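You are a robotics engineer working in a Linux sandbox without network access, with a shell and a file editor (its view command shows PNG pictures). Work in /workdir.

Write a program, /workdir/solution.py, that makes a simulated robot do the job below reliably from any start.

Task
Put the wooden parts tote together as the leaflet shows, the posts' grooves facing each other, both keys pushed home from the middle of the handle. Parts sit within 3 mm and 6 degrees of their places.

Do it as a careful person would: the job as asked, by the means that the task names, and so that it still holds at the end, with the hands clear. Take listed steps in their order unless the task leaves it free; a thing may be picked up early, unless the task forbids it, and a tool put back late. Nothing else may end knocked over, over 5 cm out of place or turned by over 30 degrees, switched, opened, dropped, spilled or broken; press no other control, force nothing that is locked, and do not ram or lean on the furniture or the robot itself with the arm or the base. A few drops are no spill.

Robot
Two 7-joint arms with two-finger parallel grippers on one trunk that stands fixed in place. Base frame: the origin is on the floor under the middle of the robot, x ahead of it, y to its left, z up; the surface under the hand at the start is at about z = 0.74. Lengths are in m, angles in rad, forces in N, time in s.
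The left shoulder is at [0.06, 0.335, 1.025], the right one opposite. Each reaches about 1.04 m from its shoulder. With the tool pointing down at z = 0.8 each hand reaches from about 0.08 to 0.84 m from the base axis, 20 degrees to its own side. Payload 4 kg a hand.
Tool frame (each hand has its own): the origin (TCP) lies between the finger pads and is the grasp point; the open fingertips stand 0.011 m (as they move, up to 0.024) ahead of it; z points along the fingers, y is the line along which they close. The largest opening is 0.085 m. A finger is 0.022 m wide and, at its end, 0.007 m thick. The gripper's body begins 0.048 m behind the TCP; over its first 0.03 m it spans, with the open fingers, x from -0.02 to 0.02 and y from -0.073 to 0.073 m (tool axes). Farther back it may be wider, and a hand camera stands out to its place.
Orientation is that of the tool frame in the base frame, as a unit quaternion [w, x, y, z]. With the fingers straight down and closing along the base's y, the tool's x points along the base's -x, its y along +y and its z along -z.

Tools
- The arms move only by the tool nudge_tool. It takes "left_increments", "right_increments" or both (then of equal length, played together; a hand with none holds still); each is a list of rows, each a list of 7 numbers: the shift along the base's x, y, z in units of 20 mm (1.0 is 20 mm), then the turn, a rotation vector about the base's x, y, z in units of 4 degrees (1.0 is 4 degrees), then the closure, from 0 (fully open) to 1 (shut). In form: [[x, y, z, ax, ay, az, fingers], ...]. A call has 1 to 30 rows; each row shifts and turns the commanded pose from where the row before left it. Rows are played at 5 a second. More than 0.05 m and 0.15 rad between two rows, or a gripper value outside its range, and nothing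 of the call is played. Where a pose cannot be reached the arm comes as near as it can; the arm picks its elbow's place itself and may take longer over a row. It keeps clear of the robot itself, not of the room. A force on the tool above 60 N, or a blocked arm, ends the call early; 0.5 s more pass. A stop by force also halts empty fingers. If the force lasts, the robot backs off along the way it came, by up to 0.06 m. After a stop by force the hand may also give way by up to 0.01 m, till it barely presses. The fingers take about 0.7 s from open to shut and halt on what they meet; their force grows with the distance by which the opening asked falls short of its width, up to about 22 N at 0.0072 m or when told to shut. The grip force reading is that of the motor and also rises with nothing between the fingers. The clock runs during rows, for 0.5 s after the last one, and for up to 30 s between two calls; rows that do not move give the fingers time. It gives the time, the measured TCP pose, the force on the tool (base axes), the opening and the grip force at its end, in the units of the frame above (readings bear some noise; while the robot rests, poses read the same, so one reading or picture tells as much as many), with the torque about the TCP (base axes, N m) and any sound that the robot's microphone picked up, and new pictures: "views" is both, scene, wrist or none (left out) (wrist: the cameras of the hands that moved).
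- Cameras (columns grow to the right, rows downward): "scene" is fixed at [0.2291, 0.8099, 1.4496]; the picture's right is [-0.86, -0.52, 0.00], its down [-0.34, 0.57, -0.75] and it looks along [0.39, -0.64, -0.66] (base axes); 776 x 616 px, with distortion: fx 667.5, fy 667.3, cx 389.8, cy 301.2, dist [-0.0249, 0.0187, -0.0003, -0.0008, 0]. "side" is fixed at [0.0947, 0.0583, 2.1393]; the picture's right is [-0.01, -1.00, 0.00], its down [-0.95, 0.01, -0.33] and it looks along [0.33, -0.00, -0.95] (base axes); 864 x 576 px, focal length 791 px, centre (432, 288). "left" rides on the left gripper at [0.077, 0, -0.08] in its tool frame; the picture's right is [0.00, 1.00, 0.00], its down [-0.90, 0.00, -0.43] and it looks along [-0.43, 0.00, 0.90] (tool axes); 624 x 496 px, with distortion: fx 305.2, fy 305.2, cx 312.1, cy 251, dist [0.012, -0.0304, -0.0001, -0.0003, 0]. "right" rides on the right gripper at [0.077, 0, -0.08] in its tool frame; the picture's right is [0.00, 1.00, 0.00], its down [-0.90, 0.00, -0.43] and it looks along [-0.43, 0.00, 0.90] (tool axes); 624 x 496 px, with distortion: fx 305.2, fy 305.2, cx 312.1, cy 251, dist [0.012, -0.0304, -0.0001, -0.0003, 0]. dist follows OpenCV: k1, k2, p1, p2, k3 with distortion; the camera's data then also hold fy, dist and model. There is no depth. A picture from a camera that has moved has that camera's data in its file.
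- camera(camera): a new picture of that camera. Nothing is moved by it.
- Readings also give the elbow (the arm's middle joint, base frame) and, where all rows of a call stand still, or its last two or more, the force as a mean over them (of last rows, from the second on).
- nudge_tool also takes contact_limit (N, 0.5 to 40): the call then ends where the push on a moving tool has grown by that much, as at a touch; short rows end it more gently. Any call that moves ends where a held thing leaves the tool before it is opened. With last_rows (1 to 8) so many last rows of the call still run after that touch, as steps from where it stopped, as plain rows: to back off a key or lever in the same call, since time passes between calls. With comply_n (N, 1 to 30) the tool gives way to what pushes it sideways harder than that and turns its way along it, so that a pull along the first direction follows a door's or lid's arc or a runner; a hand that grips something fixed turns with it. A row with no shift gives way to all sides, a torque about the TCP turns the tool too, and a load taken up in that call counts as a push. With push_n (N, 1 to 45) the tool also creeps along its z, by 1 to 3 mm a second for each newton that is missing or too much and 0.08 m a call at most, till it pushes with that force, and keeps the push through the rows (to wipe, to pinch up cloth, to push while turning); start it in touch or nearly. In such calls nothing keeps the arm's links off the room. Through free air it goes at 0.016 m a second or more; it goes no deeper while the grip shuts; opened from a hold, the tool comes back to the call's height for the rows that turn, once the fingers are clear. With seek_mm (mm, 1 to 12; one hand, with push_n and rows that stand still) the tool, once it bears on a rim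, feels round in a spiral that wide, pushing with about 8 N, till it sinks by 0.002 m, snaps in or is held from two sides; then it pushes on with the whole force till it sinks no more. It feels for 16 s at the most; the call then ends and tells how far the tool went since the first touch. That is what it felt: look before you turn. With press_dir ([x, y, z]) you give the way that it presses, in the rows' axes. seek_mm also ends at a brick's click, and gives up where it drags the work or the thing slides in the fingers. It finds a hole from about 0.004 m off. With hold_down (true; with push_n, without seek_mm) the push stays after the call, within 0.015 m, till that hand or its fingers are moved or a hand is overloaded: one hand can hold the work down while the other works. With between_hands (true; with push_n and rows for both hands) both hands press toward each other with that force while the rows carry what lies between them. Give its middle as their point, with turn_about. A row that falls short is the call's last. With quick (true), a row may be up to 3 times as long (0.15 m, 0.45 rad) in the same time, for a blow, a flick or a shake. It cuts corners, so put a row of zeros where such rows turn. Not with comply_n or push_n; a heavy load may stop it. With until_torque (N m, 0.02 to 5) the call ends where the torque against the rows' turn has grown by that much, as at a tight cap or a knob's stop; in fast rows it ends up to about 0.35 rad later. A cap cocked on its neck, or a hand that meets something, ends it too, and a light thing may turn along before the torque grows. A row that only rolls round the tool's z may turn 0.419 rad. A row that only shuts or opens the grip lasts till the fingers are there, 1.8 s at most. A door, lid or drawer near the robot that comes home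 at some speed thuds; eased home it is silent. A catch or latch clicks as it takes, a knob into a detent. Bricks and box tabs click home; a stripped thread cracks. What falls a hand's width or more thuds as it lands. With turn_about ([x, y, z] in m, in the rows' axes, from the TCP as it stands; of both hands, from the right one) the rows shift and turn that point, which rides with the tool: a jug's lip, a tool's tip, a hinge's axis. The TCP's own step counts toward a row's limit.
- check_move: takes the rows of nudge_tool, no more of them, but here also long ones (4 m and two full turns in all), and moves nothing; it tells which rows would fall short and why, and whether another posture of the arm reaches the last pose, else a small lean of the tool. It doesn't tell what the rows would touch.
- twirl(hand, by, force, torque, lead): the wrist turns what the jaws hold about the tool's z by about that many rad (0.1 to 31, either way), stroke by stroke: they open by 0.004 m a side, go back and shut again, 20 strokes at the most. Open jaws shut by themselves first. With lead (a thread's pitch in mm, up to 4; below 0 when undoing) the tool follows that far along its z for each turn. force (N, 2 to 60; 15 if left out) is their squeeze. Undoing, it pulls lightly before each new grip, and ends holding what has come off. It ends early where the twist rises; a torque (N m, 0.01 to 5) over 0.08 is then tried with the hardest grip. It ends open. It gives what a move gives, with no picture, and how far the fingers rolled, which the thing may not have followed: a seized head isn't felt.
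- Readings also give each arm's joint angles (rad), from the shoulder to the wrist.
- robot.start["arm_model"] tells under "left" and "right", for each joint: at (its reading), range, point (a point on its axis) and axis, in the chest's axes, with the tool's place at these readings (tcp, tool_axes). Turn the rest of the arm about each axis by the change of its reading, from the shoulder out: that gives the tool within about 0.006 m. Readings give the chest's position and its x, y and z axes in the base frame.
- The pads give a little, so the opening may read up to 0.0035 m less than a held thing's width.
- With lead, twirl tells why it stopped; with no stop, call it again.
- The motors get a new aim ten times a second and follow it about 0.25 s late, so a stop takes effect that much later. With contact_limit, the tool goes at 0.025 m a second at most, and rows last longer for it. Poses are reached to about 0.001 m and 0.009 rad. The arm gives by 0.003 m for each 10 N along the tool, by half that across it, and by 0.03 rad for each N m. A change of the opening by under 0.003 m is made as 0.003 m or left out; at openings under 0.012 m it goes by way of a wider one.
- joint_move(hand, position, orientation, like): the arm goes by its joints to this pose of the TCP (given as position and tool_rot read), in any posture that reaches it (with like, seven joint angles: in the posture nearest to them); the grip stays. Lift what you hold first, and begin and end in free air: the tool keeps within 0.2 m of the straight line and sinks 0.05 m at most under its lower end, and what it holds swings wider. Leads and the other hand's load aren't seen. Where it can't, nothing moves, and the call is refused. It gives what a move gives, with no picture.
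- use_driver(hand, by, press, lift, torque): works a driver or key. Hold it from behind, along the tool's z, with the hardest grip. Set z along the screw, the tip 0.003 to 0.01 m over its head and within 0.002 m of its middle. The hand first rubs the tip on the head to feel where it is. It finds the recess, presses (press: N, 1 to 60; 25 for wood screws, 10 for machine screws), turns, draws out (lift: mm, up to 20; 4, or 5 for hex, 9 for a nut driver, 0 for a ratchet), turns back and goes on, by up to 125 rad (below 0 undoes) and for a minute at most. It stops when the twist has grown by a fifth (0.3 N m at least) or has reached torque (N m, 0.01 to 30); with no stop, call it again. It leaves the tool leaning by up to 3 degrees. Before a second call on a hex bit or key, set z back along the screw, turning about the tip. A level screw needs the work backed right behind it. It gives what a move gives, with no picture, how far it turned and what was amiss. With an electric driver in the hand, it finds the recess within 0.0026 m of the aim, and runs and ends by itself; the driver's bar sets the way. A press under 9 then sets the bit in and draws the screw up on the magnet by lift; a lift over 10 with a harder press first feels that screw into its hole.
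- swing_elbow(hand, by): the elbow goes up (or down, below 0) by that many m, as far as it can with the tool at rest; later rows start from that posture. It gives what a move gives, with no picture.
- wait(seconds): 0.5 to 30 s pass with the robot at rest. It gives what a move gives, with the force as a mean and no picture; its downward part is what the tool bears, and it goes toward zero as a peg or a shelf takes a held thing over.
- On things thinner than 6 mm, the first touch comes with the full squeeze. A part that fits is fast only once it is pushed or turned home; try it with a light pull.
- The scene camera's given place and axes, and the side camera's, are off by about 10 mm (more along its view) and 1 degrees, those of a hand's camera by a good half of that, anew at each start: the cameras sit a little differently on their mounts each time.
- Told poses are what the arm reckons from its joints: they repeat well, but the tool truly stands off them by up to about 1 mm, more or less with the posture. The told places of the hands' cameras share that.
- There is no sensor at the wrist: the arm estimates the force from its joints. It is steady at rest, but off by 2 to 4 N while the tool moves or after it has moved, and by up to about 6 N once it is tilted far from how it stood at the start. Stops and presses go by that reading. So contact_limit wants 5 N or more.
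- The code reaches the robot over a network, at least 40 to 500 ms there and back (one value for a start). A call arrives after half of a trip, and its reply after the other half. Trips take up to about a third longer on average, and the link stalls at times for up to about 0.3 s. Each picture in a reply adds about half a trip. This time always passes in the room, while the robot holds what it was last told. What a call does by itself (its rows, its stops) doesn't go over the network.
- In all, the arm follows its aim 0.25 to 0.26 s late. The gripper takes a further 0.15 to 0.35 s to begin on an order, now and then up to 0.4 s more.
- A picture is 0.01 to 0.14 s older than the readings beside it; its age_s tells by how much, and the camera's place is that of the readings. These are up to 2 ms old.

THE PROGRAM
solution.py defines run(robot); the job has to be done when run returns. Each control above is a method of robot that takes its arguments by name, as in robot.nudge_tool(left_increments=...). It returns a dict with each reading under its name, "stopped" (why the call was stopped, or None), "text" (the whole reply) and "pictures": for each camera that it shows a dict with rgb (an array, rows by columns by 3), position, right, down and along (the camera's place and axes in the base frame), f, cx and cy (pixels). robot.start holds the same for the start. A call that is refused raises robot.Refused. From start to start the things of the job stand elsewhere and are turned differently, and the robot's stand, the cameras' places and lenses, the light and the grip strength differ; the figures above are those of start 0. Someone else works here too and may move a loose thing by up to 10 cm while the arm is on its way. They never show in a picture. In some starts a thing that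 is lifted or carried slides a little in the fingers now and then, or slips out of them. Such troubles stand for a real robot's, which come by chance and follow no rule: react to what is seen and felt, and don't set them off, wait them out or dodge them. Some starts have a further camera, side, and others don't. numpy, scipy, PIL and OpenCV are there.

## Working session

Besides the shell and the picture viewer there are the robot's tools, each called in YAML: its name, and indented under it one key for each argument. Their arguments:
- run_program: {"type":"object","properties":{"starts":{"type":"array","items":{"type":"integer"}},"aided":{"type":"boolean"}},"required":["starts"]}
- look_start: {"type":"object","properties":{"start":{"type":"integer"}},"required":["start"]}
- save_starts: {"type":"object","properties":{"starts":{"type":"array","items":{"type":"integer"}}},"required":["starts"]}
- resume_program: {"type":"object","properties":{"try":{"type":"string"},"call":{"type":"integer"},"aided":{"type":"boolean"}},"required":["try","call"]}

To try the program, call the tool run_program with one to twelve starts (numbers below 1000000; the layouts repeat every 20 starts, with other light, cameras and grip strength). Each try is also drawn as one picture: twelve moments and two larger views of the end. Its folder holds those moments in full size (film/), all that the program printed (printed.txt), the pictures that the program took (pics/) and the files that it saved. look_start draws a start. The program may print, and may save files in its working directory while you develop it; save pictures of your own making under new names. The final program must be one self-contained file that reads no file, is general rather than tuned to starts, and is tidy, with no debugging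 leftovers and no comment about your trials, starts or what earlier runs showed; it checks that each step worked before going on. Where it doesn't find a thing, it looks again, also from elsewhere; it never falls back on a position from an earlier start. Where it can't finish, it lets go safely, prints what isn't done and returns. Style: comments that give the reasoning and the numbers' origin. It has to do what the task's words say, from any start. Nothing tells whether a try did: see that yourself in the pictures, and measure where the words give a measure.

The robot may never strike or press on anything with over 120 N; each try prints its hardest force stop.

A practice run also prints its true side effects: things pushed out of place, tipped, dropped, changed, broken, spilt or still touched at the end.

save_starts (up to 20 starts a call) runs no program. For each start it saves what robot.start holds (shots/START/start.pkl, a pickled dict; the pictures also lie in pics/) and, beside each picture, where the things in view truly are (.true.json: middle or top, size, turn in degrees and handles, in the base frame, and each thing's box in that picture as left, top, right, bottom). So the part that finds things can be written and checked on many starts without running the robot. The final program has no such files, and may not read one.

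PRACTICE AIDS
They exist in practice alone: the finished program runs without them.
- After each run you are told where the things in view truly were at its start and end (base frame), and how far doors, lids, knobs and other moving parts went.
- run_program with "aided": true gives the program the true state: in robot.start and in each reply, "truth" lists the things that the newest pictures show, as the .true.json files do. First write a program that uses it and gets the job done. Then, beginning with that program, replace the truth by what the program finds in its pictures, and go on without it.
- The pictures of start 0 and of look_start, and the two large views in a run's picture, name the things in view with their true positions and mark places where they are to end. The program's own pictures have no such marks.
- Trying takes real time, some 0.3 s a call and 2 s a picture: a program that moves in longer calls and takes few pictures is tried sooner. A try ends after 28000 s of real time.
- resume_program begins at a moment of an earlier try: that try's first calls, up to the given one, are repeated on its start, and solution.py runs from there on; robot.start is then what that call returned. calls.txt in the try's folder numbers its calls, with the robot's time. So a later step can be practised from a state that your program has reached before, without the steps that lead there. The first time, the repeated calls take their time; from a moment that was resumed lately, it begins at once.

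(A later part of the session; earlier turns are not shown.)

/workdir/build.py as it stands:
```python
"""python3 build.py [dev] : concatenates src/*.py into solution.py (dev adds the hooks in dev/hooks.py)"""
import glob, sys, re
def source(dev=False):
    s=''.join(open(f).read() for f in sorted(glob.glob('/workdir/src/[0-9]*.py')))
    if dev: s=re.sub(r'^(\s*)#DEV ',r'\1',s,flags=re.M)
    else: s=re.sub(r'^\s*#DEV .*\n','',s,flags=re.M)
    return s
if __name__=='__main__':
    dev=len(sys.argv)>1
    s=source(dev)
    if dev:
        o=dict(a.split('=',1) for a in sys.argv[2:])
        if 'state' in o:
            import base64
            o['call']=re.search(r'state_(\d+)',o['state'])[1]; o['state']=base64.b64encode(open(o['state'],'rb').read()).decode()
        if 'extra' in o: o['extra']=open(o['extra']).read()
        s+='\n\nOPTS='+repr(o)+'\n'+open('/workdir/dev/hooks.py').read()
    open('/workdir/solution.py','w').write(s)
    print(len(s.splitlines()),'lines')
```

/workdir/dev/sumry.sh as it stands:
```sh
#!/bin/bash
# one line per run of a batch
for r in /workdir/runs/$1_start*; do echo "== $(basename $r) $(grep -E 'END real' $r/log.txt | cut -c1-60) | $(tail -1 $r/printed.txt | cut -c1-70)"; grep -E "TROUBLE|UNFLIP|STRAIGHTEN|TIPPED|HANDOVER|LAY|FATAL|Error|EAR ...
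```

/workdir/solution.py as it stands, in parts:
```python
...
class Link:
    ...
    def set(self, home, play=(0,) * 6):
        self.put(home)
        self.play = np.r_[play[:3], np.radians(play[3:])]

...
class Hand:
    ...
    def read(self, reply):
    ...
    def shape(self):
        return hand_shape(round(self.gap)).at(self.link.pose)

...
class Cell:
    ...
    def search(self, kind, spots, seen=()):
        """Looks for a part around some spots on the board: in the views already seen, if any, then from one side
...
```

run_program:
  starts: [70,72,73,74,75,76,77,78,80,81,82,83]

```text
start 70: the program ran to its end; ended at 1728 s after 1045 calls; force stops 0; side effects: none; picture: runs/021_start70/film.png
truly, at the start (base frame, m): grooved post middle [0.485, -0.22, 0.807], turned -90.0 degrees; grooved post middle [0.485, -0.28, 0.807], turned 0.0 degrees; grooved post middle [0.485, -0.34, 0.807], turned -90.0 degrees; grooved post middle [0.485, -0.4, 0.807], turned -180.0 degrees; long divider middle [0.715, 0.255, 0.787], turned -90.0 degrees; tall end panel middle [0.715, -0.235, 0.839], turned -90.0 degrees; side panel middle [0.66, 0.255, 0.793], turned -90.0 degrees; top rail middle [0.535, 0.255, 0.766], turned -90.0 degrees; handle key middle [0.586, -0.345, 0.762], turned 0.0 degrees; tall end panel middle [0.715, -0.375, 0.839], turned -90.0 degrees; side panel middle [0.605, 0.255, 0.793], turned -90.0 degrees; top rail middle [0.475, 0.255, 0.766], turned -90.0 degrees; handle key middle [0.452, -0.462, 0.748], turned 121.0 degrees; short divider middle [0.65, -0.235, 0.784], turned -90.0 degrees; short divider middle [0.65, -0.375, 0.784], turned -90.0 degrees; short divider middle [0.585, -0.235, 0.784], turned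 -90.0 degrees
truly, at the end (base frame, m): grooved post middle [0.675, 0.076, 0.811], turned -180.0 degrees; grooved post middle [0.555, 0.076, 0.811], turned -90.0 degrees; grooved post middle [0.675, -0.135, 0.811], turned 90.0 degrees; grooved post middle [0.555, -0.135, 0.811], turned 0.0 degrees; long divider middle [0.615, -0.03, 0.799], turned 90.0 degrees; tall end panel middle [0.615, 0.075, 0.857], turned -180.0 degrees; side panel middle [0.555, -0.03, 0.811], turned 90.0 degrees; top rail middle [0.556, -0.03, 0.856], turned 90.0 degrees; handle key middle [0.615, 0.078, 0.93], turned 90.0 degrees; tall end panel middle [0.615, -0.135, 0.857], turned 180.0 degrees; side panel middle [0.675, -0.03, 0.811], turned -90.0 degrees; top rail middle [0.675, -0.03, 0.856], turned 90.0 degrees; handle key middle [0.615, -0.138, 0.93], turned -90.0 degrees; short divider middle [0.616, -0.029, 0.802], turned 0.0 degrees; short divider middle [0.615, -0.081, 0.802], turned 0.0 degrees; short divider middle [0.615, 0.022, 0.802], turned -180.0 degrees
The tote is complete.

start 72: the program ran to its end; ended at 1812 s after 1214 calls; force stops 0; side effects: none; picture: runs/021_start72/film.png
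truly, at the start (base frame, m): grooved post middle [0.435, -0.12, 0.807], turned -90.0 degrees; grooved post middle [0.435, -0.18, 0.807], turned 0.0 degrees; grooved post middle [0.435, -0.24, 0.807], turned -90.0 degrees; grooved post middle [0.435, -0.3, 0.807], turned -180.0 degrees; long divider middle [0.665, 0.355, 0.787], turned -90.0 degrees; tall end panel middle [0.665, -0.135, 0.839], turned -90.0 degrees; side panel middle [0.61, 0.355, 0.793], turned -90.0 degrees; top rail middle [0.485, 0.355, 0.766], turned -90.0 degrees; handle key middle [0.536, -0.245, 0.762], turned 0.0 degrees; tall end panel middle [0.665, -0.275, 0.839], turned -90.0 degrees; side panel middle [0.555, 0.355, 0.793], turned -90.0 degrees; top rail middle [0.425, 0.355, 0.766], turned -90.0 degrees; handle key middle [0.536, -0.305, 0.762], turned 0.0 degrees; short divider middle [0.6, -0.135, 0.784], turned -90.0 degrees; short divider middle [0.6, -0.275, 0.784], turned -90.0 degrees; short divider middle [0.535, -0.135, 0.784], turned -90.0 degrees
truly, at the end (base frame, m): grooved post middle [0.505, -0.035, 0.811], turned 0.0 degrees; grooved post middle [0.505, 0.175, 0.811], turned -90.0 degrees; grooved post middle [0.625, 0.176, 0.811], turned -180.0 degrees; grooved post middle [0.625, -0.035, 0.811], turned 90.0 degrees; long divider middle [0.565, 0.07, 0.799], turned -90.0 degrees; tall end panel middle [0.565, -0.035, 0.857], turned -180.0 degrees; side panel middle [0.505, 0.07, 0.811], turned 90.0 degrees; top rail middle [0.625, 0.07, 0.856], turned -90.0 degrees; handle key middle [0.565, 0.178, 0.93], turned 90.0 degrees; tall end panel middle [0.565, 0.176, 0.857], turned -180.0 degrees; side panel middle [0.625, 0.07, 0.811], turned -90.0 degrees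; top rail middle [0.505, 0.07, 0.856], turned -90.0 degrees; handle key middle [0.565, -0.037, 0.931], turned -90.0 degrees; short divider middle [0.566, 0.071, 0.802], turned 0.0 degrees; short divider middle [0.565, 0.02, 0.802], turned 0.0 degrees; short divider middle [0.565, 0.122, 0.802], turned 180.0 degrees
Setback: the top rail slipped out of the fingers.
Setback: the key slipped out of the fingers.
The tote is complete.

start 73: the program ran to its end; ended at 1580 s after 1072 calls; force stops 0; side effects: none; picture: runs/021_start73/film.png
truly, at the start (base frame, m): grooved post middle [0.335, -0.17, 0.807], turned -90.0 degrees; grooved post middle [0.335, -0.23, 0.807], turned 0.0 degrees; grooved post middle [0.335, -0.29, 0.807], turned -90.0 degrees; grooved post middle [0.335, -0.35, 0.807], turned -180.0 degrees; long divider middle [0.565, 0.305, 0.787], turned -90.0 degrees; tall end panel middle [0.565, -0.185, 0.839], turned -90.0 degrees; side panel middle [0.51, 0.305, 0.793], turned -90.0 degrees; top rail middle [0.385, 0.305, 0.766], turned -90.0 degrees; handle key middle [0.415, -0.284, 0.762], turned 161.0 degrees; tall end panel middle [0.565, -0.325, 0.839], turned -90.0 degrees; side panel middle [0.455, 0.305, 0.793], turned -90.0 degrees; top rail middle [0.325, 0.305, 0.766], turned -90.0 degrees; handle key middle [0.377, -0.416, 0.748], turned -41.0 degrees; short divider middle [0.5, -0.185, 0.784], turned -90.0 degrees; short divider middle [0.5, -0.325, 0.784], turned -90.0 degrees; short divider middle [0.435, -0.185, 0.784], turned -90.0 degrees
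truly, at the end (base frame, m): grooved post middle [0.405, 0.126, 0.811], turned -90.0 degrees; grooved post middle [0.525, 0.126, 0.811], turned -180.0 degrees; grooved post middle [0.405, -0.085, 0.811], turned 0.0 degrees; grooved post middle [0.525, -0.085, 0.811], turned 90.0 degrees; long divider middle [0.465, 0.021, 0.799], turned 90.0 degrees; tall end panel middle [0.465, -0.085, 0.857], turned -180.0 degrees; side panel middle [0.405, 0.021, 0.811], turned 90.0 degrees; top rail middle [0.525, 0.02, 0.856], turned -90.0 degrees; handle key middle [0.465, -0.087, 0.931], turned -90.0 degrees; tall end panel middle [0.465, 0.126, 0.857], turned -180.0 degrees; side panel middle [0.525, 0.021, 0.811], turned 90.0 degrees; top rail middle [0.406, 0.02, 0.856], turned -90.0 degrees; handle key middle [0.465, 0.129, 0.931], turned 90.0 degrees; short divider middle [0.465, -0.031, 0.802], turned 0.0 degrees; short divider middle [0.466, 0.072, 0.802], turned 0.0 degrees; short divider middle [0.466, 0.021, 0.802], turned 0.0 degrees
Setback: the key is not where it was.
The tote is complete.

start 74: the program ran to its end; ended at 1971 s after 1271 calls; force stops 0; side effects: none; picture: runs/021_start74/film.png
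truly, at the start (base frame, m): grooved post middle [0.385, -0.17, 0.807], turned -90.0 degrees; grooved post middle [0.385, -0.23, 0.807], turned 0.0 degrees; grooved post middle [0.385, -0.29, 0.807], turned -90.0 degrees; grooved post middle [0.385, -0.35, 0.807], turned 180.0 degrees; long divider middle [0.615, 0.305, 0.787], turned -90.0 degrees; tall end panel middle [0.615, -0.185, 0.839], turned -90.0 degrees; side panel middle [0.56, 0.305, 0.793], turned -90.0 degrees; top rail middle [0.435, 0.305, 0.766], turned -90.0 degrees; handle key middle [0.339, -0.242, 0.762], turned 14.0 degrees; tall end panel middle [0.615, -0.325, 0.839], turned -90.0 degrees; side panel middle [0.505, 0.305, 0.793], turned -90.0 degrees; top rail middle [0.375, 0.305, 0.766], turned -90.0 degrees; handle key middle [0.334, -0.357, 0.762], turned 26.0 degrees; short divider middle [0.55, -0.185, 0.784], turned -90.0 degrees; short divider middle [0.55, -0.325, 0.784], turned -90.0 degrees; short divider middle [0.485, -0.185, 0.784], turned -90.0 degrees
truly, at the end (base frame, m): grooved post middle [0.455, -0.085, 0.811], turned 0.0 degrees; grooved post middle [0.455, 0.125, 0.811], turned -90.0 degrees; grooved post middle [0.575, 0.125, 0.811], turned 180.0 degrees; grooved post middle [0.575, -0.085, 0.811], turned 90.0 degrees; long divider middle [0.515, 0.02, 0.799], turned 90.0 degrees; tall end panel middle [0.516, -0.085, 0.857], turned 180.0 degrees; side panel middle [0.455, 0.019, 0.811], turned 90.0 degrees; top rail middle [0.575, 0.02, 0.857], turned -90.0 degrees; handle key middle [0.515, -0.088, 0.931], turned -90.0 degrees; tall end panel middle [0.516, 0.125, 0.857], turned 0.0 degrees; side panel middle [0.576, 0.019, 0.811], turned 90.0 degrees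; top rail middle [0.456, 0.02, 0.856], turned -90.0 degrees; handle key middle [0.516, 0.128, 0.93], turned 90.0 degrees; short divider middle [0.515, 0.02, 0.802], turned 0.0 degrees; short divider middle [0.515, -0.031, 0.802], turned -180.0 degrees; short divider middle [0.515, 0.071, 0.802], turned -180.0 degrees
Setback: the post slipped out of the fingers.
Setback: the end panel would not go in.
Setback: the short divider has slid too far in the fingers.
The tote is complete.

start 75: the program ran to its end; ended at 1592 s after 1084 calls; force stops 0; side effects: none; picture: runs/021_start75/film.png
truly, at the start (base frame, m): grooved post middle [0.535, -0.17, 0.807], turned -90.0 degrees; grooved post middle [0.535, -0.23, 0.807], turned 0.0 degrees; grooved post middle [0.535, -0.29, 0.807], turned -90.0 degrees; grooved post middle [0.535, -0.35, 0.807], turned -180.0 degrees; long divider middle [0.765, 0.305, 0.787], turned -90.0 degrees; tall end panel middle [0.765, -0.185, 0.839], turned -90.0 degrees; side panel middle [0.71, 0.305, 0.793], turned -90.0 degrees; top rail middle [0.585, 0.305, 0.766], turned -90.0 degrees; handle key middle [0.645, -0.32, 0.762], turned -92.0 degrees; tall end panel middle [0.765, -0.325, 0.839], turned -90.0 degrees; side panel middle [0.655, 0.305, 0.793], turned -90.0 degrees; top rail middle [0.525, 0.305, 0.766], turned -90.0 degrees; handle key middle [0.567, -0.437, 0.748], turned 33.0 degrees; short divider middle [0.7, -0.185, 0.784], turned -90.0 degrees; short divider middle [0.7, -0.325, 0.784], turned -90.0 degrees; short divider middle [0.635, -0.185, 0.784], turned -90.0 degrees
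truly, at the end (base frame, m): grooved post middle [0.605, -0.085, 0.811], turned 0.0 degrees; grooved post middle [0.605, 0.126, 0.811], turned -90.0 degrees; grooved post middle [0.725, 0.126, 0.811], turned -180.0 degrees; grooved post middle [0.725, -0.085, 0.811], turned 90.0 degrees; long divider middle [0.665, 0.02, 0.799], turned -90.0 degrees; tall end panel middle [0.665, 0.126, 0.857], turned 180.0 degrees; side panel middle [0.605, 0.02, 0.811], turned 90.0 degrees; top rail middle [0.605, 0.02, 0.856], turned 90.0 degrees; handle key middle [0.664, -0.087, 0.931], turned -90.0 degrees; tall end panel middle [0.664, -0.084, 0.857], turned 0.0 degrees; side panel middle [0.725, 0.02, 0.811], turned -90.0 degrees; top rail middle [0.725, 0.02, 0.856], turned -90.0 degrees; handle key middle [0.666, 0.128, 0.931], turned 90.0 degrees; short divider middle [0.665, 0.02, 0.802], turned 180.0 degrees; short divider middle [0.665, -0.031, 0.802], turned 0.0 degrees; short divider middle [0.665, 0.071, 0.802], turned 180.0 degrees
The tote is complete.

start 76: the program ran to its end; ended at 2070 s after 1199 calls; force stops 0; side effects: none; picture: runs/021_start76/film.png
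truly, at the start (base frame, m): grooved post middle [0.485, -0.17, 0.807], turned -90.0 degrees; grooved post middle [0.485, -0.23, 0.807], turned 0.0 degrees; grooved post middle [0.485, -0.29, 0.807], turned -90.0 degrees; grooved post middle [0.485, -0.35, 0.807], turned -180.0 degrees; long divider middle [0.715, 0.305, 0.787], turned -90.0 degrees; tall end panel middle [0.715, -0.185, 0.839], turned -90.0 degrees; side panel middle [0.66, 0.305, 0.793], turned -90.0 degrees; top rail middle [0.535, 0.305, 0.766], turned -90.0 degrees; handle key middle [0.537, -0.251, 0.762], turned -41.0 degrees; tall end panel middle [0.715, -0.325, 0.839], turned -90.0 degrees; side panel middle [0.605, 0.305, 0.793], turned -90.0 degrees; top rail middle [0.475, 0.305, 0.766], turned -90.0 degrees; handle key middle [0.511, -0.404, 0.748], turned 32.0 degrees; short divider middle [0.65, -0.185, 0.784], turned -90.0 degrees; short divider middle [0.65, -0.325, 0.784], turned -90.0 degrees; short divider middle [0.585, -0.185, 0.784], turned -90.0 degrees
truly, at the end (base frame, m): grooved post middle [0.555, -0.085, 0.811], turned 0.0 degrees; grooved post middle [0.555, 0.125, 0.811], turned -90.0 degrees; grooved post middle [0.675, 0.125, 0.811], turned -180.0 degrees; grooved post middle [0.676, -0.084, 0.811], turned 90.0 degrees; long divider middle [0.615, 0.02, 0.799], turned -90.0 degrees; tall end panel middle [0.615, 0.126, 0.857], turned -180.0 degrees; side panel middle [0.555, 0.02, 0.811], turned 90.0 degrees; top rail middle [0.556, 0.02, 0.856], turned 90.0 degrees; handle key middle [0.615, 0.129, 0.931], turned 90.0 degrees; tall end panel middle [0.616, -0.084, 0.857], turned -180.0 degrees; side panel middle [0.675, 0.021, 0.811], turned 90.0 degrees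; top rail middle [0.675, 0.02, 0.856], turned 90.0 degrees; handle key middle [0.616, -0.087, 0.931], turned -90.0 degrees; short divider middle [0.615, 0.02, 0.802], turned 0.0 degrees; short divider middle [0.616, -0.03, 0.802], turned 0.0 degrees; short divider middle [0.615, 0.072, 0.802], turned -180.0 degrees
Setback: the fingers missed the key.
The tote is complete.

start 77: the program ran to its end; ended at 1670 s after 1060 calls; force stops 0; side effects: none; picture: runs/021_start77/film.png
truly, at the start (base frame, m): grooved post middle [0.335, -0.17, 0.807], turned -90.0 degrees; grooved post middle [0.335, -0.23, 0.807], turned 0.0 degrees; grooved post middle [0.335, -0.29, 0.807], turned -90.0 degrees; grooved post middle [0.335, -0.35, 0.807], turned -180.0 degrees; long divider middle [0.565, 0.305, 0.787], turned -90.0 degrees; tall end panel middle [0.565, -0.185, 0.839], turned -90.0 degrees; side panel middle [0.51, 0.305, 0.793], turned -90.0 degrees; top rail middle [0.385, 0.305, 0.766], turned -90.0 degrees; handle key middle [0.436, -0.295, 0.762], turned 0.0 degrees; tall end panel middle [0.565, -0.325, 0.839], turned -90.0 degrees; side panel middle [0.455, 0.305, 0.793], turned -90.0 degrees; top rail middle [0.325, 0.305, 0.766], turned -90.0 degrees; handle key middle [0.355, -0.41, 0.748], turned 171.0 degrees; short divider middle [0.5, -0.185, 0.784], turned -90.0 degrees; short divider middle [0.5, -0.325, 0.784], turned -90.0 degrees; short divider middle [0.435, -0.185, 0.784], turned -90.0 degrees
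truly, at the end (base frame, m): grooved post middle [0.405, 0.126, 0.811], turned -90.0 degrees; grooved post middle [0.526, 0.126, 0.811], turned -180.0 degrees; grooved post middle [0.405, -0.085, 0.811], turned 0.0 degrees; grooved post middle [0.525, -0.085, 0.811], turned 90.0 degrees; long divider middle [0.465, 0.02, 0.799], turned 90.0 degrees; tall end panel middle [0.465, -0.085, 0.857], turned 180.0 degrees; side panel middle [0.405, 0.02, 0.811], turned 90.0 degrees; top rail middle [0.525, 0.02, 0.856], turned -90.0 degrees; handle key middle [0.465, -0.088, 0.931], turned -90.0 degrees; tall end panel middle [0.466, 0.126, 0.857], turned 180.0 degrees; side panel middle [0.526, 0.02, 0.811], turned 90.0 degrees; top rail middle [0.406, 0.02, 0.856], turned 90.0 degrees; handle key middle [0.466, 0.128, 0.931], turned 90.0 degrees; short divider middle [0.465, 0.02, 0.802], turned 0.0 degrees; short divider middle [0.465, 0.071, 0.802], turned 0.0 degrees; short divider middle [0.465, -0.031, 0.802], turned 0.0 degrees
Setback: the top rail would not go in.
The tote is complete.

start 78: the program ran to its end; ended at 1573 s after 1096 calls; force stops 0; side effects: none; picture: runs/021_start78/film.png
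truly, at the start (base frame, m): grooved post middle [0.385, -0.12, 0.807], turned -90.0 degrees; grooved post middle [0.385, -0.18, 0.807], turned 0.0 degrees; grooved post middle [0.385, -0.24, 0.807], turned -90.0 degrees; grooved post middle [0.385, -0.3, 0.807], turned -180.0 degrees; long divider middle [0.615, 0.355, 0.787], turned -90.0 degrees; tall end panel middle [0.615, -0.135, 0.839], turned -90.0 degrees; side panel middle [0.56, 0.355, 0.793], turned -90.0 degrees; top rail middle [0.435, 0.355, 0.766], turned -90.0 degrees; handle key middle [0.464, -0.234, 0.762], turned 178.0 degrees; tall end panel middle [0.615, -0.275, 0.839], turned -90.0 degrees; side panel middle [0.505, 0.355, 0.793], turned -90.0 degrees; top rail middle [0.375, 0.355, 0.766], turned -90.0 degrees; handle key middle [0.486, -0.305, 0.762], turned 0.0 degrees; short divider middle [0.55, -0.135, 0.784], turned -90.0 degrees; short divider middle [0.55, -0.275, 0.784], turned -90.0 degrees; short divider middle [0.485, -0.135, 0.784], turned -90.0 degrees
truly, at the end (base frame, m): grooved post middle [0.455, 0.176, 0.811], turned -90.0 degrees; grooved post middle [0.455, -0.035, 0.811], turned 0.0 degrees; grooved post middle [0.575, 0.176, 0.811], turned -180.0 degrees; grooved post middle [0.575, -0.035, 0.811], turned 90.0 degrees; long divider middle [0.516, 0.07, 0.799], turned 90.0 degrees; tall end panel middle [0.516, -0.035, 0.857], turned -180.0 degrees; side panel middle [0.456, 0.07, 0.811], turned 90.0 degrees; top rail middle [0.576, 0.07, 0.856], turned -90.0 degrees; handle key middle [0.515, 0.178, 0.931], turned 90.0 degrees; tall end panel middle [0.515, 0.176, 0.857], turned -180.0 degrees; side panel middle [0.576, 0.07, 0.811], turned -90.0 degrees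; top rail middle [0.455, 0.07, 0.857], turned 90.0 degrees; handle key middle [0.516, -0.038, 0.931], turned -90.0 degrees; short divider middle [0.516, 0.07, 0.802], turned 0.0 degrees; short divider middle [0.516, 0.019, 0.802], turned 0.0 degrees; short divider middle [0.516, 0.121, 0.802], turned 180.0 degrees
The tote is complete.

start 80: the program ran to its end; ended at 1935 s after 1293 calls; force stops 0; side effects: none; picture: runs/021_start80/film.png
truly, at the start (base frame, m): grooved post middle [0.485, -0.07, 0.807], turned -90.0 degrees; grooved post middle [0.485, -0.13, 0.807], turned 0.0 degrees; grooved post middle [0.485, -0.19, 0.807], turned -90.0 degrees; grooved post middle [0.485, -0.25, 0.807], turned -180.0 degrees; long divider middle [0.715, 0.405, 0.787], turned -90.0 degrees; tall end panel middle [0.715, -0.085, 0.839], turned -90.0 degrees; side panel middle [0.66, 0.405, 0.793], turned -90.0 degrees; top rail middle [0.535, 0.405, 0.766], turned -90.0 degrees; handle key middle [0.587, -0.231, 0.762], turned 36.0 degrees; tall end panel middle [0.715, -0.225, 0.839], turned -90.0 degrees; side panel middle [0.605, 0.405, 0.793], turned -90.0 degrees; top rail middle [0.475, 0.405, 0.766], turned -90.0 degrees; handle key middle [0.493, -0.319, 0.748], turned 36.0 degrees; short divider middle [0.65, -0.085, 0.784], turned -90.0 degrees; short divider middle [0.65, -0.225, 0.784], turned -90.0 degrees; short divider middle [0.585, -0.085, 0.784], turned -90.0 degrees
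truly, at the end (base frame, m): grooved post middle [0.675, 0.226, 0.811], turned -180.0 degrees; grooved post middle [0.675, 0.015, 0.811], turned 90.0 degrees; grooved post middle [0.555, 0.226, 0.812], turned -90.0 degrees; grooved post middle [0.555, 0.015, 0.811], turned 1.0 degrees; long divider middle [0.615, 0.12, 0.799], turned -90.0 degrees; tall end panel middle [0.614, 0.226, 0.857], turned -180.0 degrees; side panel middle [0.555, 0.12, 0.811], turned -90.0 degrees; top rail middle [0.555, 0.12, 0.857], turned -90.0 degrees; handle key middle [0.615, 0.012, 0.931], turned -90.0 degrees; tall end panel middle [0.615, 0.015, 0.857], turned -180.0 degrees; side panel middle [0.675, 0.12, 0.811], turned 90.0 degrees; top rail middle [0.675, 0.12, 0.856], turned -90.0 degrees; handle key middle [0.614, 0.229, 0.931], turned 90.0 degrees; short divider middle [0.615, 0.12, 0.802], turned -179.0 degrees; short divider middle [0.615, 0.069, 0.802], turned 0.0 degrees; short divider middle [0.615, 0.172, 0.802], turned -179.0 degrees
Setback: the post's grooves face another way.
The tote is complete.

start 81: the program ran to its end; ended at 1820 s after 1054 calls; force stops 0; side effects: none; picture: runs/021_start81/film.png
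truly, at the start (base frame, m): grooved post middle [0.485, -0.17, 0.807], turned -90.0 degrees; grooved post middle [0.485, -0.23, 0.807], turned 0.0 degrees; grooved post middle [0.485, -0.29, 0.807], turned -90.0 degrees; grooved post middle [0.485, -0.35, 0.807], turned -180.0 degrees; long divider middle [0.715, 0.305, 0.787], turned -90.0 degrees; tall end panel middle [0.715, -0.185, 0.839], turned -90.0 degrees; side panel middle [0.66, 0.305, 0.793], turned -90.0 degrees; top rail middle [0.535, 0.305, 0.766], turned -90.0 degrees; handle key middle [0.54, -0.251, 0.762], turned -70.0 degrees; tall end panel middle [0.715, -0.325, 0.839], turned -90.0 degrees; side panel middle [0.605, 0.305, 0.793], turned -90.0 degrees; top rail middle [0.475, 0.305, 0.766], turned -90.0 degrees; handle key middle [0.586, -0.355, 0.762], turned 0.0 degrees; short divider middle [0.65, -0.185, 0.784], turned -90.0 degrees; short divider middle [0.65, -0.325, 0.784], turned -90.0 degrees; short divider middle [0.585, -0.185, 0.784], turned -90.0 degrees
truly, at the end (base frame, m): grooved post middle [0.555, -0.085, 0.811], turned 0.0 degrees; grooved post middle [0.555, 0.126, 0.811], turned -90.0 degrees; grooved post middle [0.675, 0.126, 0.811], turned -180.0 degrees; grooved post middle [0.675, -0.085, 0.811], turned 90.0 degrees; long divider middle [0.616, 0.02, 0.799], turned -90.0 degrees; tall end panel middle [0.616, 0.126, 0.857], turned 180.0 degrees; side panel middle [0.555, 0.02, 0.811], turned 90.0 degrees; top rail middle [0.556, 0.02, 0.856], turned 90.0 degrees; handle key middle [0.615, -0.088, 0.931], turned -90.0 degrees; tall end panel middle [0.615, -0.085, 0.857], turned 180.0 degrees; side panel middle [0.675, 0.02, 0.811], turned -90.0 degrees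; top rail middle [0.675, 0.02, 0.856], turned 90.0 degrees; handle key middle [0.616, 0.128, 0.93], turned 90.0 degrees; short divider middle [0.616, 0.02, 0.802], turned 0.0 degrees; short divider middle [0.616, -0.031, 0.802], turned 0.0 degrees; short divider middle [0.616, 0.072, 0.802], turned 180.0 degrees
The tote is complete.

start 82: the program ran to its end; ended at 1957 s after 1078 calls; force stops 0; side effects: none; picture: runs/021_start82/film.png
truly, at the start (base frame, m): grooved post middle [0.435, -0.22, 0.807], turned -90.0 degrees; grooved post middle [0.435, -0.28, 0.807], turned 0.0 degrees; grooved post middle [0.435, -0.34, 0.807], turned -90.0 degrees; grooved post middle [0.435, -0.4, 0.807], turned -180.0 degrees; long divider middle [0.665, 0.255, 0.787], turned -90.0 degrees; tall end panel middle [0.665, -0.235, 0.839], turned -90.0 degrees; side panel middle [0.61, 0.255, 0.793], turned -90.0 degrees; top rail middle [0.485, 0.255, 0.766], turned -90.0 degrees; handle key middle [0.517, -0.332, 0.762], turned 137.0 degrees; tall end panel middle [0.665, -0.375, 0.839], turned -90.0 degrees; side panel middle [0.555, 0.255, 0.793], turned -90.0 degrees; top rail middle [0.425, 0.255, 0.766], turned -90.0 degrees; handle key middle [0.485, -0.469, 0.748], turned 42.0 degrees; short divider middle [0.6, -0.235, 0.784], turned -90.0 degrees; short divider middle [0.6, -0.375, 0.784], turned -90.0 degrees; short divider middle [0.535, -0.235, 0.784], turned -90.0 degrees
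truly, at the end (base frame, m): grooved post middle [0.506, -0.135, 0.811], turned 0.0 degrees; grooved post middle [0.626, -0.135, 0.811], turned 90.0 degrees; grooved post middle [0.625, 0.076, 0.811], turned -180.0 degrees; grooved post middle [0.505, 0.075, 0.811], turned -90.0 degrees; long divider middle [0.566, -0.03, 0.799], turned 90.0 degrees; tall end panel middle [0.565, -0.135, 0.857], turned 180.0 degrees; side panel middle [0.506, -0.03, 0.811], turned 90.0 degrees; top rail middle [0.506, -0.03, 0.856], turned -90.0 degrees; handle key middle [0.565, -0.138, 0.931], turned -90.0 degrees; tall end panel middle [0.565, 0.076, 0.857], turned -180.0 degrees; side panel middle [0.625, -0.03, 0.811], turned 90.0 degrees; top rail middle [0.626, -0.03, 0.856], turned 90.0 degrees; handle key middle [0.565, 0.078, 0.931], turned 90.0 degrees; short divider middle [0.566, -0.029, 0.802], turned 0.0 degrees; short divider middle [0.566, -0.081, 0.802], turned 0.0 degrees; short divider middle [0.566, 0.021, 0.802], turned 180.0 degrees
Setback: the post slipped out of the fingers.
The tote is complete.

start 83: the program ran to its end; ended at 1603 s after 1121 calls; force stops 0; side effects: none; picture: runs/021_start83/film.png
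truly, at the start (base frame, m): grooved post middle [0.485, -0.17, 0.807], turned -90.0 degrees; grooved post middle [0.485, -0.23, 0.807], turned 0.0 degrees; grooved post middle [0.485, -0.29, 0.807], turned -90.0 degrees; grooved post middle [0.485, -0.35, 0.807], turned 180.0 degrees; long divider middle [0.715, 0.305, 0.787], turned -90.0 degrees; tall end panel middle [0.715, -0.185, 0.839], turned -90.0 degrees; side panel middle [0.66, 0.305, 0.793], turned -90.0 degrees; top rail middle [0.535, 0.305, 0.766], turned -90.0 degrees; handle key middle [0.569, -0.312, 0.762], turned -177.0 degrees; tall end panel middle [0.715, -0.325, 0.839], turned -90.0 degrees; side panel middle [0.605, 0.305, 0.793], turned -90.0 degrees; top rail middle [0.475, 0.305, 0.766], turned -90.0 degrees; handle key middle [0.448, -0.41, 0.748], turned 45.0 degrees; short divider middle [0.65, -0.185, 0.784], turned -90.0 degrees; short divider middle [0.65, -0.325, 0.784], turned -90.0 degrees; short divider middle [0.585, -0.185, 0.784], turned -90.0 degrees
truly, at the end (base frame, m): grooved post middle [0.555, -0.085, 0.811], turned 0.0 degrees; grooved post middle [0.555, 0.126, 0.811], turned -90.0 degrees; grooved post middle [0.676, 0.125, 0.811], turned 180.0 degrees; grooved post middle [0.675, -0.085, 0.811], turned 90.0 degrees; long divider middle [0.616, 0.02, 0.799], turned -90.0 degrees; tall end panel middle [0.616, 0.126, 0.857], turned 180.0 degrees; side panel middle [0.555, 0.02, 0.811], turned 90.0 degrees; top rail middle [0.556, 0.02, 0.856], turned 90.0 degrees; handle key middle [0.615, -0.087, 0.931], turned -90.0 degrees; tall end panel middle [0.615, -0.085, 0.857], turned -180.0 degrees; side panel middle [0.676, 0.02, 0.811], turned -90.0 degrees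; top rail middle [0.676, 0.02, 0.856], turned 90.0 degrees; handle key middle [0.616, 0.128, 0.931], turned 90.0 degrees; short divider middle [0.616, 0.02, 0.802], turned 0.0 degrees; short divider middle [0.616, -0.03, 0.802], turned 0.0 degrees; short divider middle [0.616, 0.072, 0.802], turned 180.0 degrees
The tote is complete.
```

```bash
cd /workdir; bash dev/sumry.sh 021 700; grep -h "DOUBT" runs/021_start*/log.txt | cut -c1-100 | head -30
```

```text
== 021_start70 1045 1727.4 END real 2098 cpu 138 | The tote is complete.

== 021_start72 1214 1811.4 END real 2120 cpu 186 | The tote is complete.
699 top rail slipped out of the fingers;918 LAY;920 key slipped out of the fingers;986 HO;

== 021_start73 1072 1580.3 END real 1931 cpu 164 | The tote is complete.
828 LAY;852 key is not where it was;

== 021_start74 1271 1970.7 END real 2370 cpu 211 | The tote is complete.
94 post slipped out of the fingers;151 HO;466 end panel would not go in;699 short divider has slid too far in the fingers;701 EARLY 6;

== 021_start75 1084 1592.0 END real 1999 cpu 138 | The tote is complete.
2 UNFLIP right [-43.  31. -65.  68.  28.  97.  75.] 39 -74;843 LAY;

== 021_start76 1199 2069.6 END real 2343 cpu 203 | The tote is complete.
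925 LAY;945 fingers missed the key;

== 021_start77 1060 1669.8 END real 2072 cpu 146 | The tote is complete.
758 top rail would not go in;

== 021_start78 1096 1573.0 END real 1896 cpu 145 | The tote is complete.

== 021_start80 1293 1934.5 END real 2148 cpu 148 | The tote is complete.
250 post's grooves face another way;1067 LAY;

== 021_start81 1054 1820.0 END real 2109 cpu 133 | The tote is complete.

== 021_start82 1078 1956.7 END real 2204 cpu 167 | The tote is complete.
208 post slipped out of the fingers;272 HO;

== 021_start83 1121 1602.9 END real 2032 cpu 166 | The tote is complete.
908 LAY;
```

```bash
cd /workdir; for s in 77 74 76 80; do echo "=== $s"; grep -v -E "   play|borne out|   slide|   poise|raised elbow|  grooves|   host" runs/021_start$s/log.txt | grep -B12 -A3 -E "TROUBLE.*(would not|missed|another way|too far)" | cut -c1-210; done
```

```text
=== 77
 738 1146.9   observe 0.89 moved [-0.7  0.   0.5] [-0.  0.  0.] base [0.36 0.04]
 740 1151.1   pushed to 4 [[0.37, 0.05, 0.36], [0.11, 0.05, 0.48]] [ 0.4 -0.8 -0.9]
 741 1151.1   observe 0.86 moved [-1.4  0.   1. ] [0.  1.8 0. ] base [ 0.42 -0.32]
 741 1151.1   seen [[0.09, 1.73, -3.08], [-0.1, 1.84, 3.57]]
 744 1154.6   observe 0.87 moved [-0.1 -0.   0.1] [-0.  0.  0.] base [ 0.33 -0.07]
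 748 1161.2   pushed to 4 [[0.38, -0.22, -0.08], [0.62, -0.22, 0.5]] [ 0.6 -1.  -0.3]
 749 1161.2   observe 0.86 moved [-1.2 -0.   0.9] [0.1 2.  0. ] base [ 0.5 -0. ]
 749 1161.2   seen [[0.98, 0.73, -3.87], [0.82, 0.87, 3.79]]
 752 1164.8   observe 0.86 moved [ 0.  0. -0.] [-0.  0.  0.] base [0.43 0.19]
 756 1171.1   pushed to 4 [[0.97, 0.64, 3.66], [0.2, 0.64, 1.9]] [ 0.1 -0.9 -2.5]
 757 1171.1   observe 0.86 moved [-1.1  0.   0.8] [-0.   0.6 -0. ] base [0.2  0.28]
 757 1171.1   seen [[1.39, 1.54, 3.28], [1.2, 1.54, 2.72]]
 758 1173.0 TROUBLE the top rail would not go in
 768 1188.9   watch 11 doubt [0.29, 0.98] [120.  -0. 145.]
 773 1197.4   observe 0.92 moved [ 1.1 -0.1 -0.9] [-0.5  0.1  0.3] base [0.07 0.  ]
 776 1200.2   observe 0.94 moved [ 0.3  0.1 -0.1] [ 0.1 -0.1 -0. ] base [ 0.06 -0.08]
=== 74
 396  614.1   observe 0.92 moved [-0.1  0.1  0.1] [-0.2 -0.1  0. ] base [-0.02 -0.02]
 396  614.1   seen [[0.28, -0.66, 0.56], [0.13, -0.66, 0.87]]
 400  618.0   SITS long divider 0.91 [ 0.15 -0.52  0.6 ] [-0.13 -0.08 -0.05] gain 3
 400  618.0 PLAN end panel [  0. 105.] right from [ 100. -345.] tool z [ 0.    0.21 -0.98] y [1. 0. 0.] at [  0.  -3. 166.] area 130
 416  641.3   pick look [-0.17  0.2   0.  ] [-0.    0.03 -0.02] arm [-0.59 -0.53  0.03]
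 430  668.1   watch 9 doubt [0.2, 0.39] [ 63. 114. 158.]
 436  675.4   observe 0.94 moved [-2.2 -0.2  4.1] [-0.2  1.8  0.1] base [0.05 0.04]
 439  677.9   observe 0.9 moved [-0.2  0.  -0.2] [-0.1  3.5  0.1] base [0.14 0.05]
 443  684.8   pushed to 4 [[0.03, -0.54, -1.79], [0.18, -0.54, -1.7]] [-3.6 -0.2 11.6]
 445  684.8   observe 0.8 moved [-1.2  0.1 -1. ] [ 0.3 15.   0. ] base [ 2.42 -0.22]
 445  684.8   seen [[-2.95, 33.72, 17.75], [-1.57, 37.37, -10.03]]
 466  718.5   SITS long divider 0.88 [ 0.05 -0.37  0.43] [-0.11  0.12 -0.02] gain 0
 466  718.5 TROUBLE the end panel would not go in
 476  736.5   watch 9 doubt [0.18, 0.3] [ 98. 166.  68.]
 484  747.2   observe 0.91 moved [ 0.5  0.3 -0.7] [ 0.2  0.5 -0.1] base [-0.19  0.02]
 487  749.9   observe 0.91 moved [ 0.1 -0.1  0.1] [-0.1 -0.   0. ] base [-0.1   0.02]
--
 630  961.0   observe 0.95 moved [ 0.1 -0.  -0.4] [-0.1 -0.5  0.1] base [-0.19  0.04]
 630  961.0   seen [[0.49, -0.41, -0.5], [0.28, -0.41, 0.87]]
 631  968.4   pushed to 82.5 [[-0.1, -0.01, 0.76], [-0.3, -0.01, 1.01]] [2.1 2.4 0.5]
 633  968.4   observe 0.93 moved [-0.1  0.1  0.9] [ 0.2  0.  -0.1] base [-0.23  0.02]
 633  968.4   seen [[0.06, -0.18, 0.38], [-0.68, -0.18, 0.04]]
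 637  971.9   SITS side panel 0.99 [ 0.07 -0.08 -0.12] [ 0.01  0.01 -0.19] gain 0
 670 1022.0   SITS long divider 0.95 [-0.13 -0.26  0.45] [-0.01  0.31 -0.03] gain 0
 670 1022.0 PLAN short divider [ 0. 51.] right from [ -30. -205.] tool z [ 0.    0.21 -0.98] y [1. 0. 0.] at [  0. -38.  67.] area 130
 674 1030.7   pick look [-0.03  0.06  0.02] [-0.   -0.01 -0.12] arm [-0.24 -0.28  0.12]
 691 1060.3   watch 9 doubt [0.2, 0.31] [ 63. 114. 158.]
 696 1066.2   observe 0.98 moved [0.7 0.1 0.9] [-0.  -4.9  0.2] base [-0.24 -0.04]
 699 1069.0   observe 0.98 moved [0.  0.  0.1] [-0.   0.1 -0. ] base [-0.21 -0.03]
 699 1069.0 TROUBLE the short divider has slid too far in the fingers
 701 1072.2 EARLY 6
 703 1075.4   watch 9 doubt [0.21, 0.2] [-98. 166.  68.]
 715 1093.4   observe 0.95 moved [-0.1  0.  -0.3] [0.  0.2 0. ] base [-0.23 -0.04]
=== 76
 913 1537.6     candidate [ -80.3 -273.9    7.6] up [-0.01 -0.    1.  ] heading -44 edges 159 0.92 outline 0.68 sunk 0.0
 913 1537.6     candidate [ -82.1 -275.     5.9] up [-0.98 -0.18  0.08] heading -54 edges 83 0.45 outline 0.65 sunk 0.01
 913 1537.6     candidate [ -80.3 -273.9    7.6] up [-0.01 -0.01  1.  ] heading -44 edges 159 0.91 outline 0.68 sunk 0.0
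 913 1537.6     candidate [ -79.1 -272.6    5.9] up [ 0.99 -0.14  0.03] heading -37 edges 92 0.44 outline 0.62 sunk 0.0
 913 1537.6     candidate [ -80.7 -273.4    3.8] up [ 0.03 -0.3  -0.95] heading -44 edges 80 0.43 outline 0.61 sunk 0.02
 913 1537.6     candidate [ -79.8 -272.9    6.3] up [ 0.72 -0.3  -0.62] heading -38 edges 50 0.26 outline 0.6 sunk 0.0
 913 1537.6 FOUND key [ -80.3 -273.9    7.6] up [-0.01 -0.    1.  ] heading -44
 913 1537.6 PLAN key [  0. 102.] right from [ -85. -269.] tool z [-0.  0. -1.] y [-1. -0. -0.] at [-0. -4. 26.] area 168
 922 1565.5   pick look [-0.    0.15 -0.25] [ 0.55  0.32 -0.03] arm [ 0.48 -0.11  0.42]
 925 1571.8 LAY right [-150.   20.    0.] up [0. 0. 1.]
 931 1587.1 PLAN key [  0. 102.] left from [-150.   20.] tool z [ 0.  0. -1.] y [1. 0. 0.] at [  0. -13.  27.] area 130
 941 1606.0   pick look [-0.4  -0.83 -0.66] [ 0.16  0.64 -0.54] arm [ 0.13  0.39 -0.26]
 945 1614.5 TROUBLE the fingers missed the key
 964 1642.2   SITS key 0.13 [-0.09  1.23  0.36] [ 0.23 -0.48 -0.95] gain 9
 964 1642.2   patches key [(-180.0, -28.0, -0.0, 0.77), (-17.0, -70.0, 161.0, 0.52), (-188.0, -25.0, -0.0, 0.27), (-17.0, 4.0, 159.0, 0.37), (-17.0, -30.0, 161.0, 0.25), (-17.0, -87.0, 159.0, 0.24)]
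1000 1709.0     candidate [-178.2  -35.5    7.7] up [-0.01 -0.    1.  ] heading -91 edges 155 0.97 outline 0.84 sunk 0.0
=== 80
 219  347.2   watch 12 doubt [0.14, 0.21] [-92. 158.  66.]
 228  360.2   observe 0.86 moved [ 0.2  0.1 -0.1] [-0.   0.4  0. ] base [ 0.11 -0.13]
 231  363.0   observe 0.87 moved [-0.5  0.   0.6] [-0.1 -0.1 -0. ] base [ 0.14 -0.62]
 233  368.0   pushed to 4 [[-0.39, -0.13, -0.84], [-0.41, -0.12, -0.82]] [0.5 0.4 1.4]
 235  368.0   observe 0.91 moved [-0.   0.1 -0. ] [-0.  -0.2 -0.1] base [ 0.13 -0.5 ]
 235  368.0   seen [[0.13, 0.03, -0.58], [0.14, 0.02, -0.66]]
 236  371.2   pushed to 16.5 [[-0.07, 0.33, -0.28], [-0.06, 0.32, -0.36]] [ 1.9 -0.3  3.9]
 238  371.2   observe 0.92 moved [-0.1 -0.   0.1] [ 0. -0. -0.] base [ 0.12 -0.64]
 238  371.2   seen [[-0.3, 0.22, -0.58], [-0.28, 0.19, -0.64]]
 242  375.2   SITS post 0.92 [ 0.78  0.71 -0.22] [ 0.16 -0.4   0.08] gain 0
 242  375.2 PLAN post [ -60. -105.] right from [-130. -370.] tool z [ 0.  0. -1.] y [1. 0. 0.] at [ 0.  0. 90.] area 130
 250  387.0   pick look [-0.02 -0.02 -0.01] [ 0.01  0.03 -0.06] arm [ 0.02 -0.5  -0.03]
 250  387.0 TROUBLE the post's grooves face another way
 252  389.5 PLAN post [ -60. -105.] right from [-130. -370.] tool z [ 0.   -0.21 -0.98] y [1. 0. 0.] at [ 0.  2. 92.] area 130
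 274  417.7   pick look [ 0.07  0.03 -0.03] [-0.   -0.07  0.09] arm [-0.12  0.07 -0.15]
 289  441.1   watch 7 doubt [0.16, 0.18] [150. 259. 209.]
```

```bash
cd /workdir; ls runs/021_start74 runs/021_start74/film | head -40; python3 - <<'E'
import cv2
im=cv2.imread('runs/021_start74/film.png'); print(im.shape)
s=1100/im.shape[1]
cv2.imwrite('v/a.png',cv2.resize(im,None,fx=s,fy=s,interpolation=cv2.INTER_AREA))
E
grep -n "push_n" src/*.py; python3 build.py; python3 -m pyflakes solution.py 2>&1 | head; python3 - <<'E'
import ast,re,collections
s=open('/workdir/solution.py').read(); t=ast.parse(s)
names=[n.name for n in ast.walk(t) if isinstance(n,(ast.FunctionDef,ast.ClassDef))]
names+=[x.id for n in t.body if isinstance(n,ast.Assign) for tg in n.targets for x in ast.walk(tg) if isinstance(x,ast.Name)]
names+=[x.attr for x in ast.walk(t) if isinstance(x,ast.Attribute) and isinstance(x.ctx,ast.Store)]
print([n for n in set(names) if len(re.findall(r'\b'+n+r'\b',s))<2])
print(max(map(len,s.splitlines())), sum(len(l)>140 for l in s.splitlines()))
print([l.strip() for l in s.splitlines() if re.search(r'(?i)\b(trial run|earlier run|start \d|debug|todo|practice|truth)\b',l)])
E
```

```text
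runs/021_start74:
calls.txt
film
film.png
fits.pkl
log.txt
pics
printed.txt
solution.py
state_1031.pkl
state_1069.pkl
state_1097.pkl
state_1122.pkl
state_1137.pkl
state_1163.pkl
state_1196.pkl
state_1247.pkl
state_138.pkl
state_201.pkl
state_267.pkl
state_307.pkl
state_345.pkl
state_400.pkl
state_499.pkl
state_541.pkl
state_592.pkl
state_637.pkl
state_729.pkl
state_773.pkl
state_81.pkl
state_812.pkl
state_864.pkl
state_917.pkl
state_94.pkl
state_998.pkl

runs/021_start74/film:
00_0s.png
01_46s.png
02_93s.png
(1000, 1280, 3)
src/30_arm.py:183:        lost = stopped or length > 2.5 or degrees > 1 or 'push_n' in options
2483 lines
python3.13: No module named pyflakes
['on_plane']
146 1
[]
```

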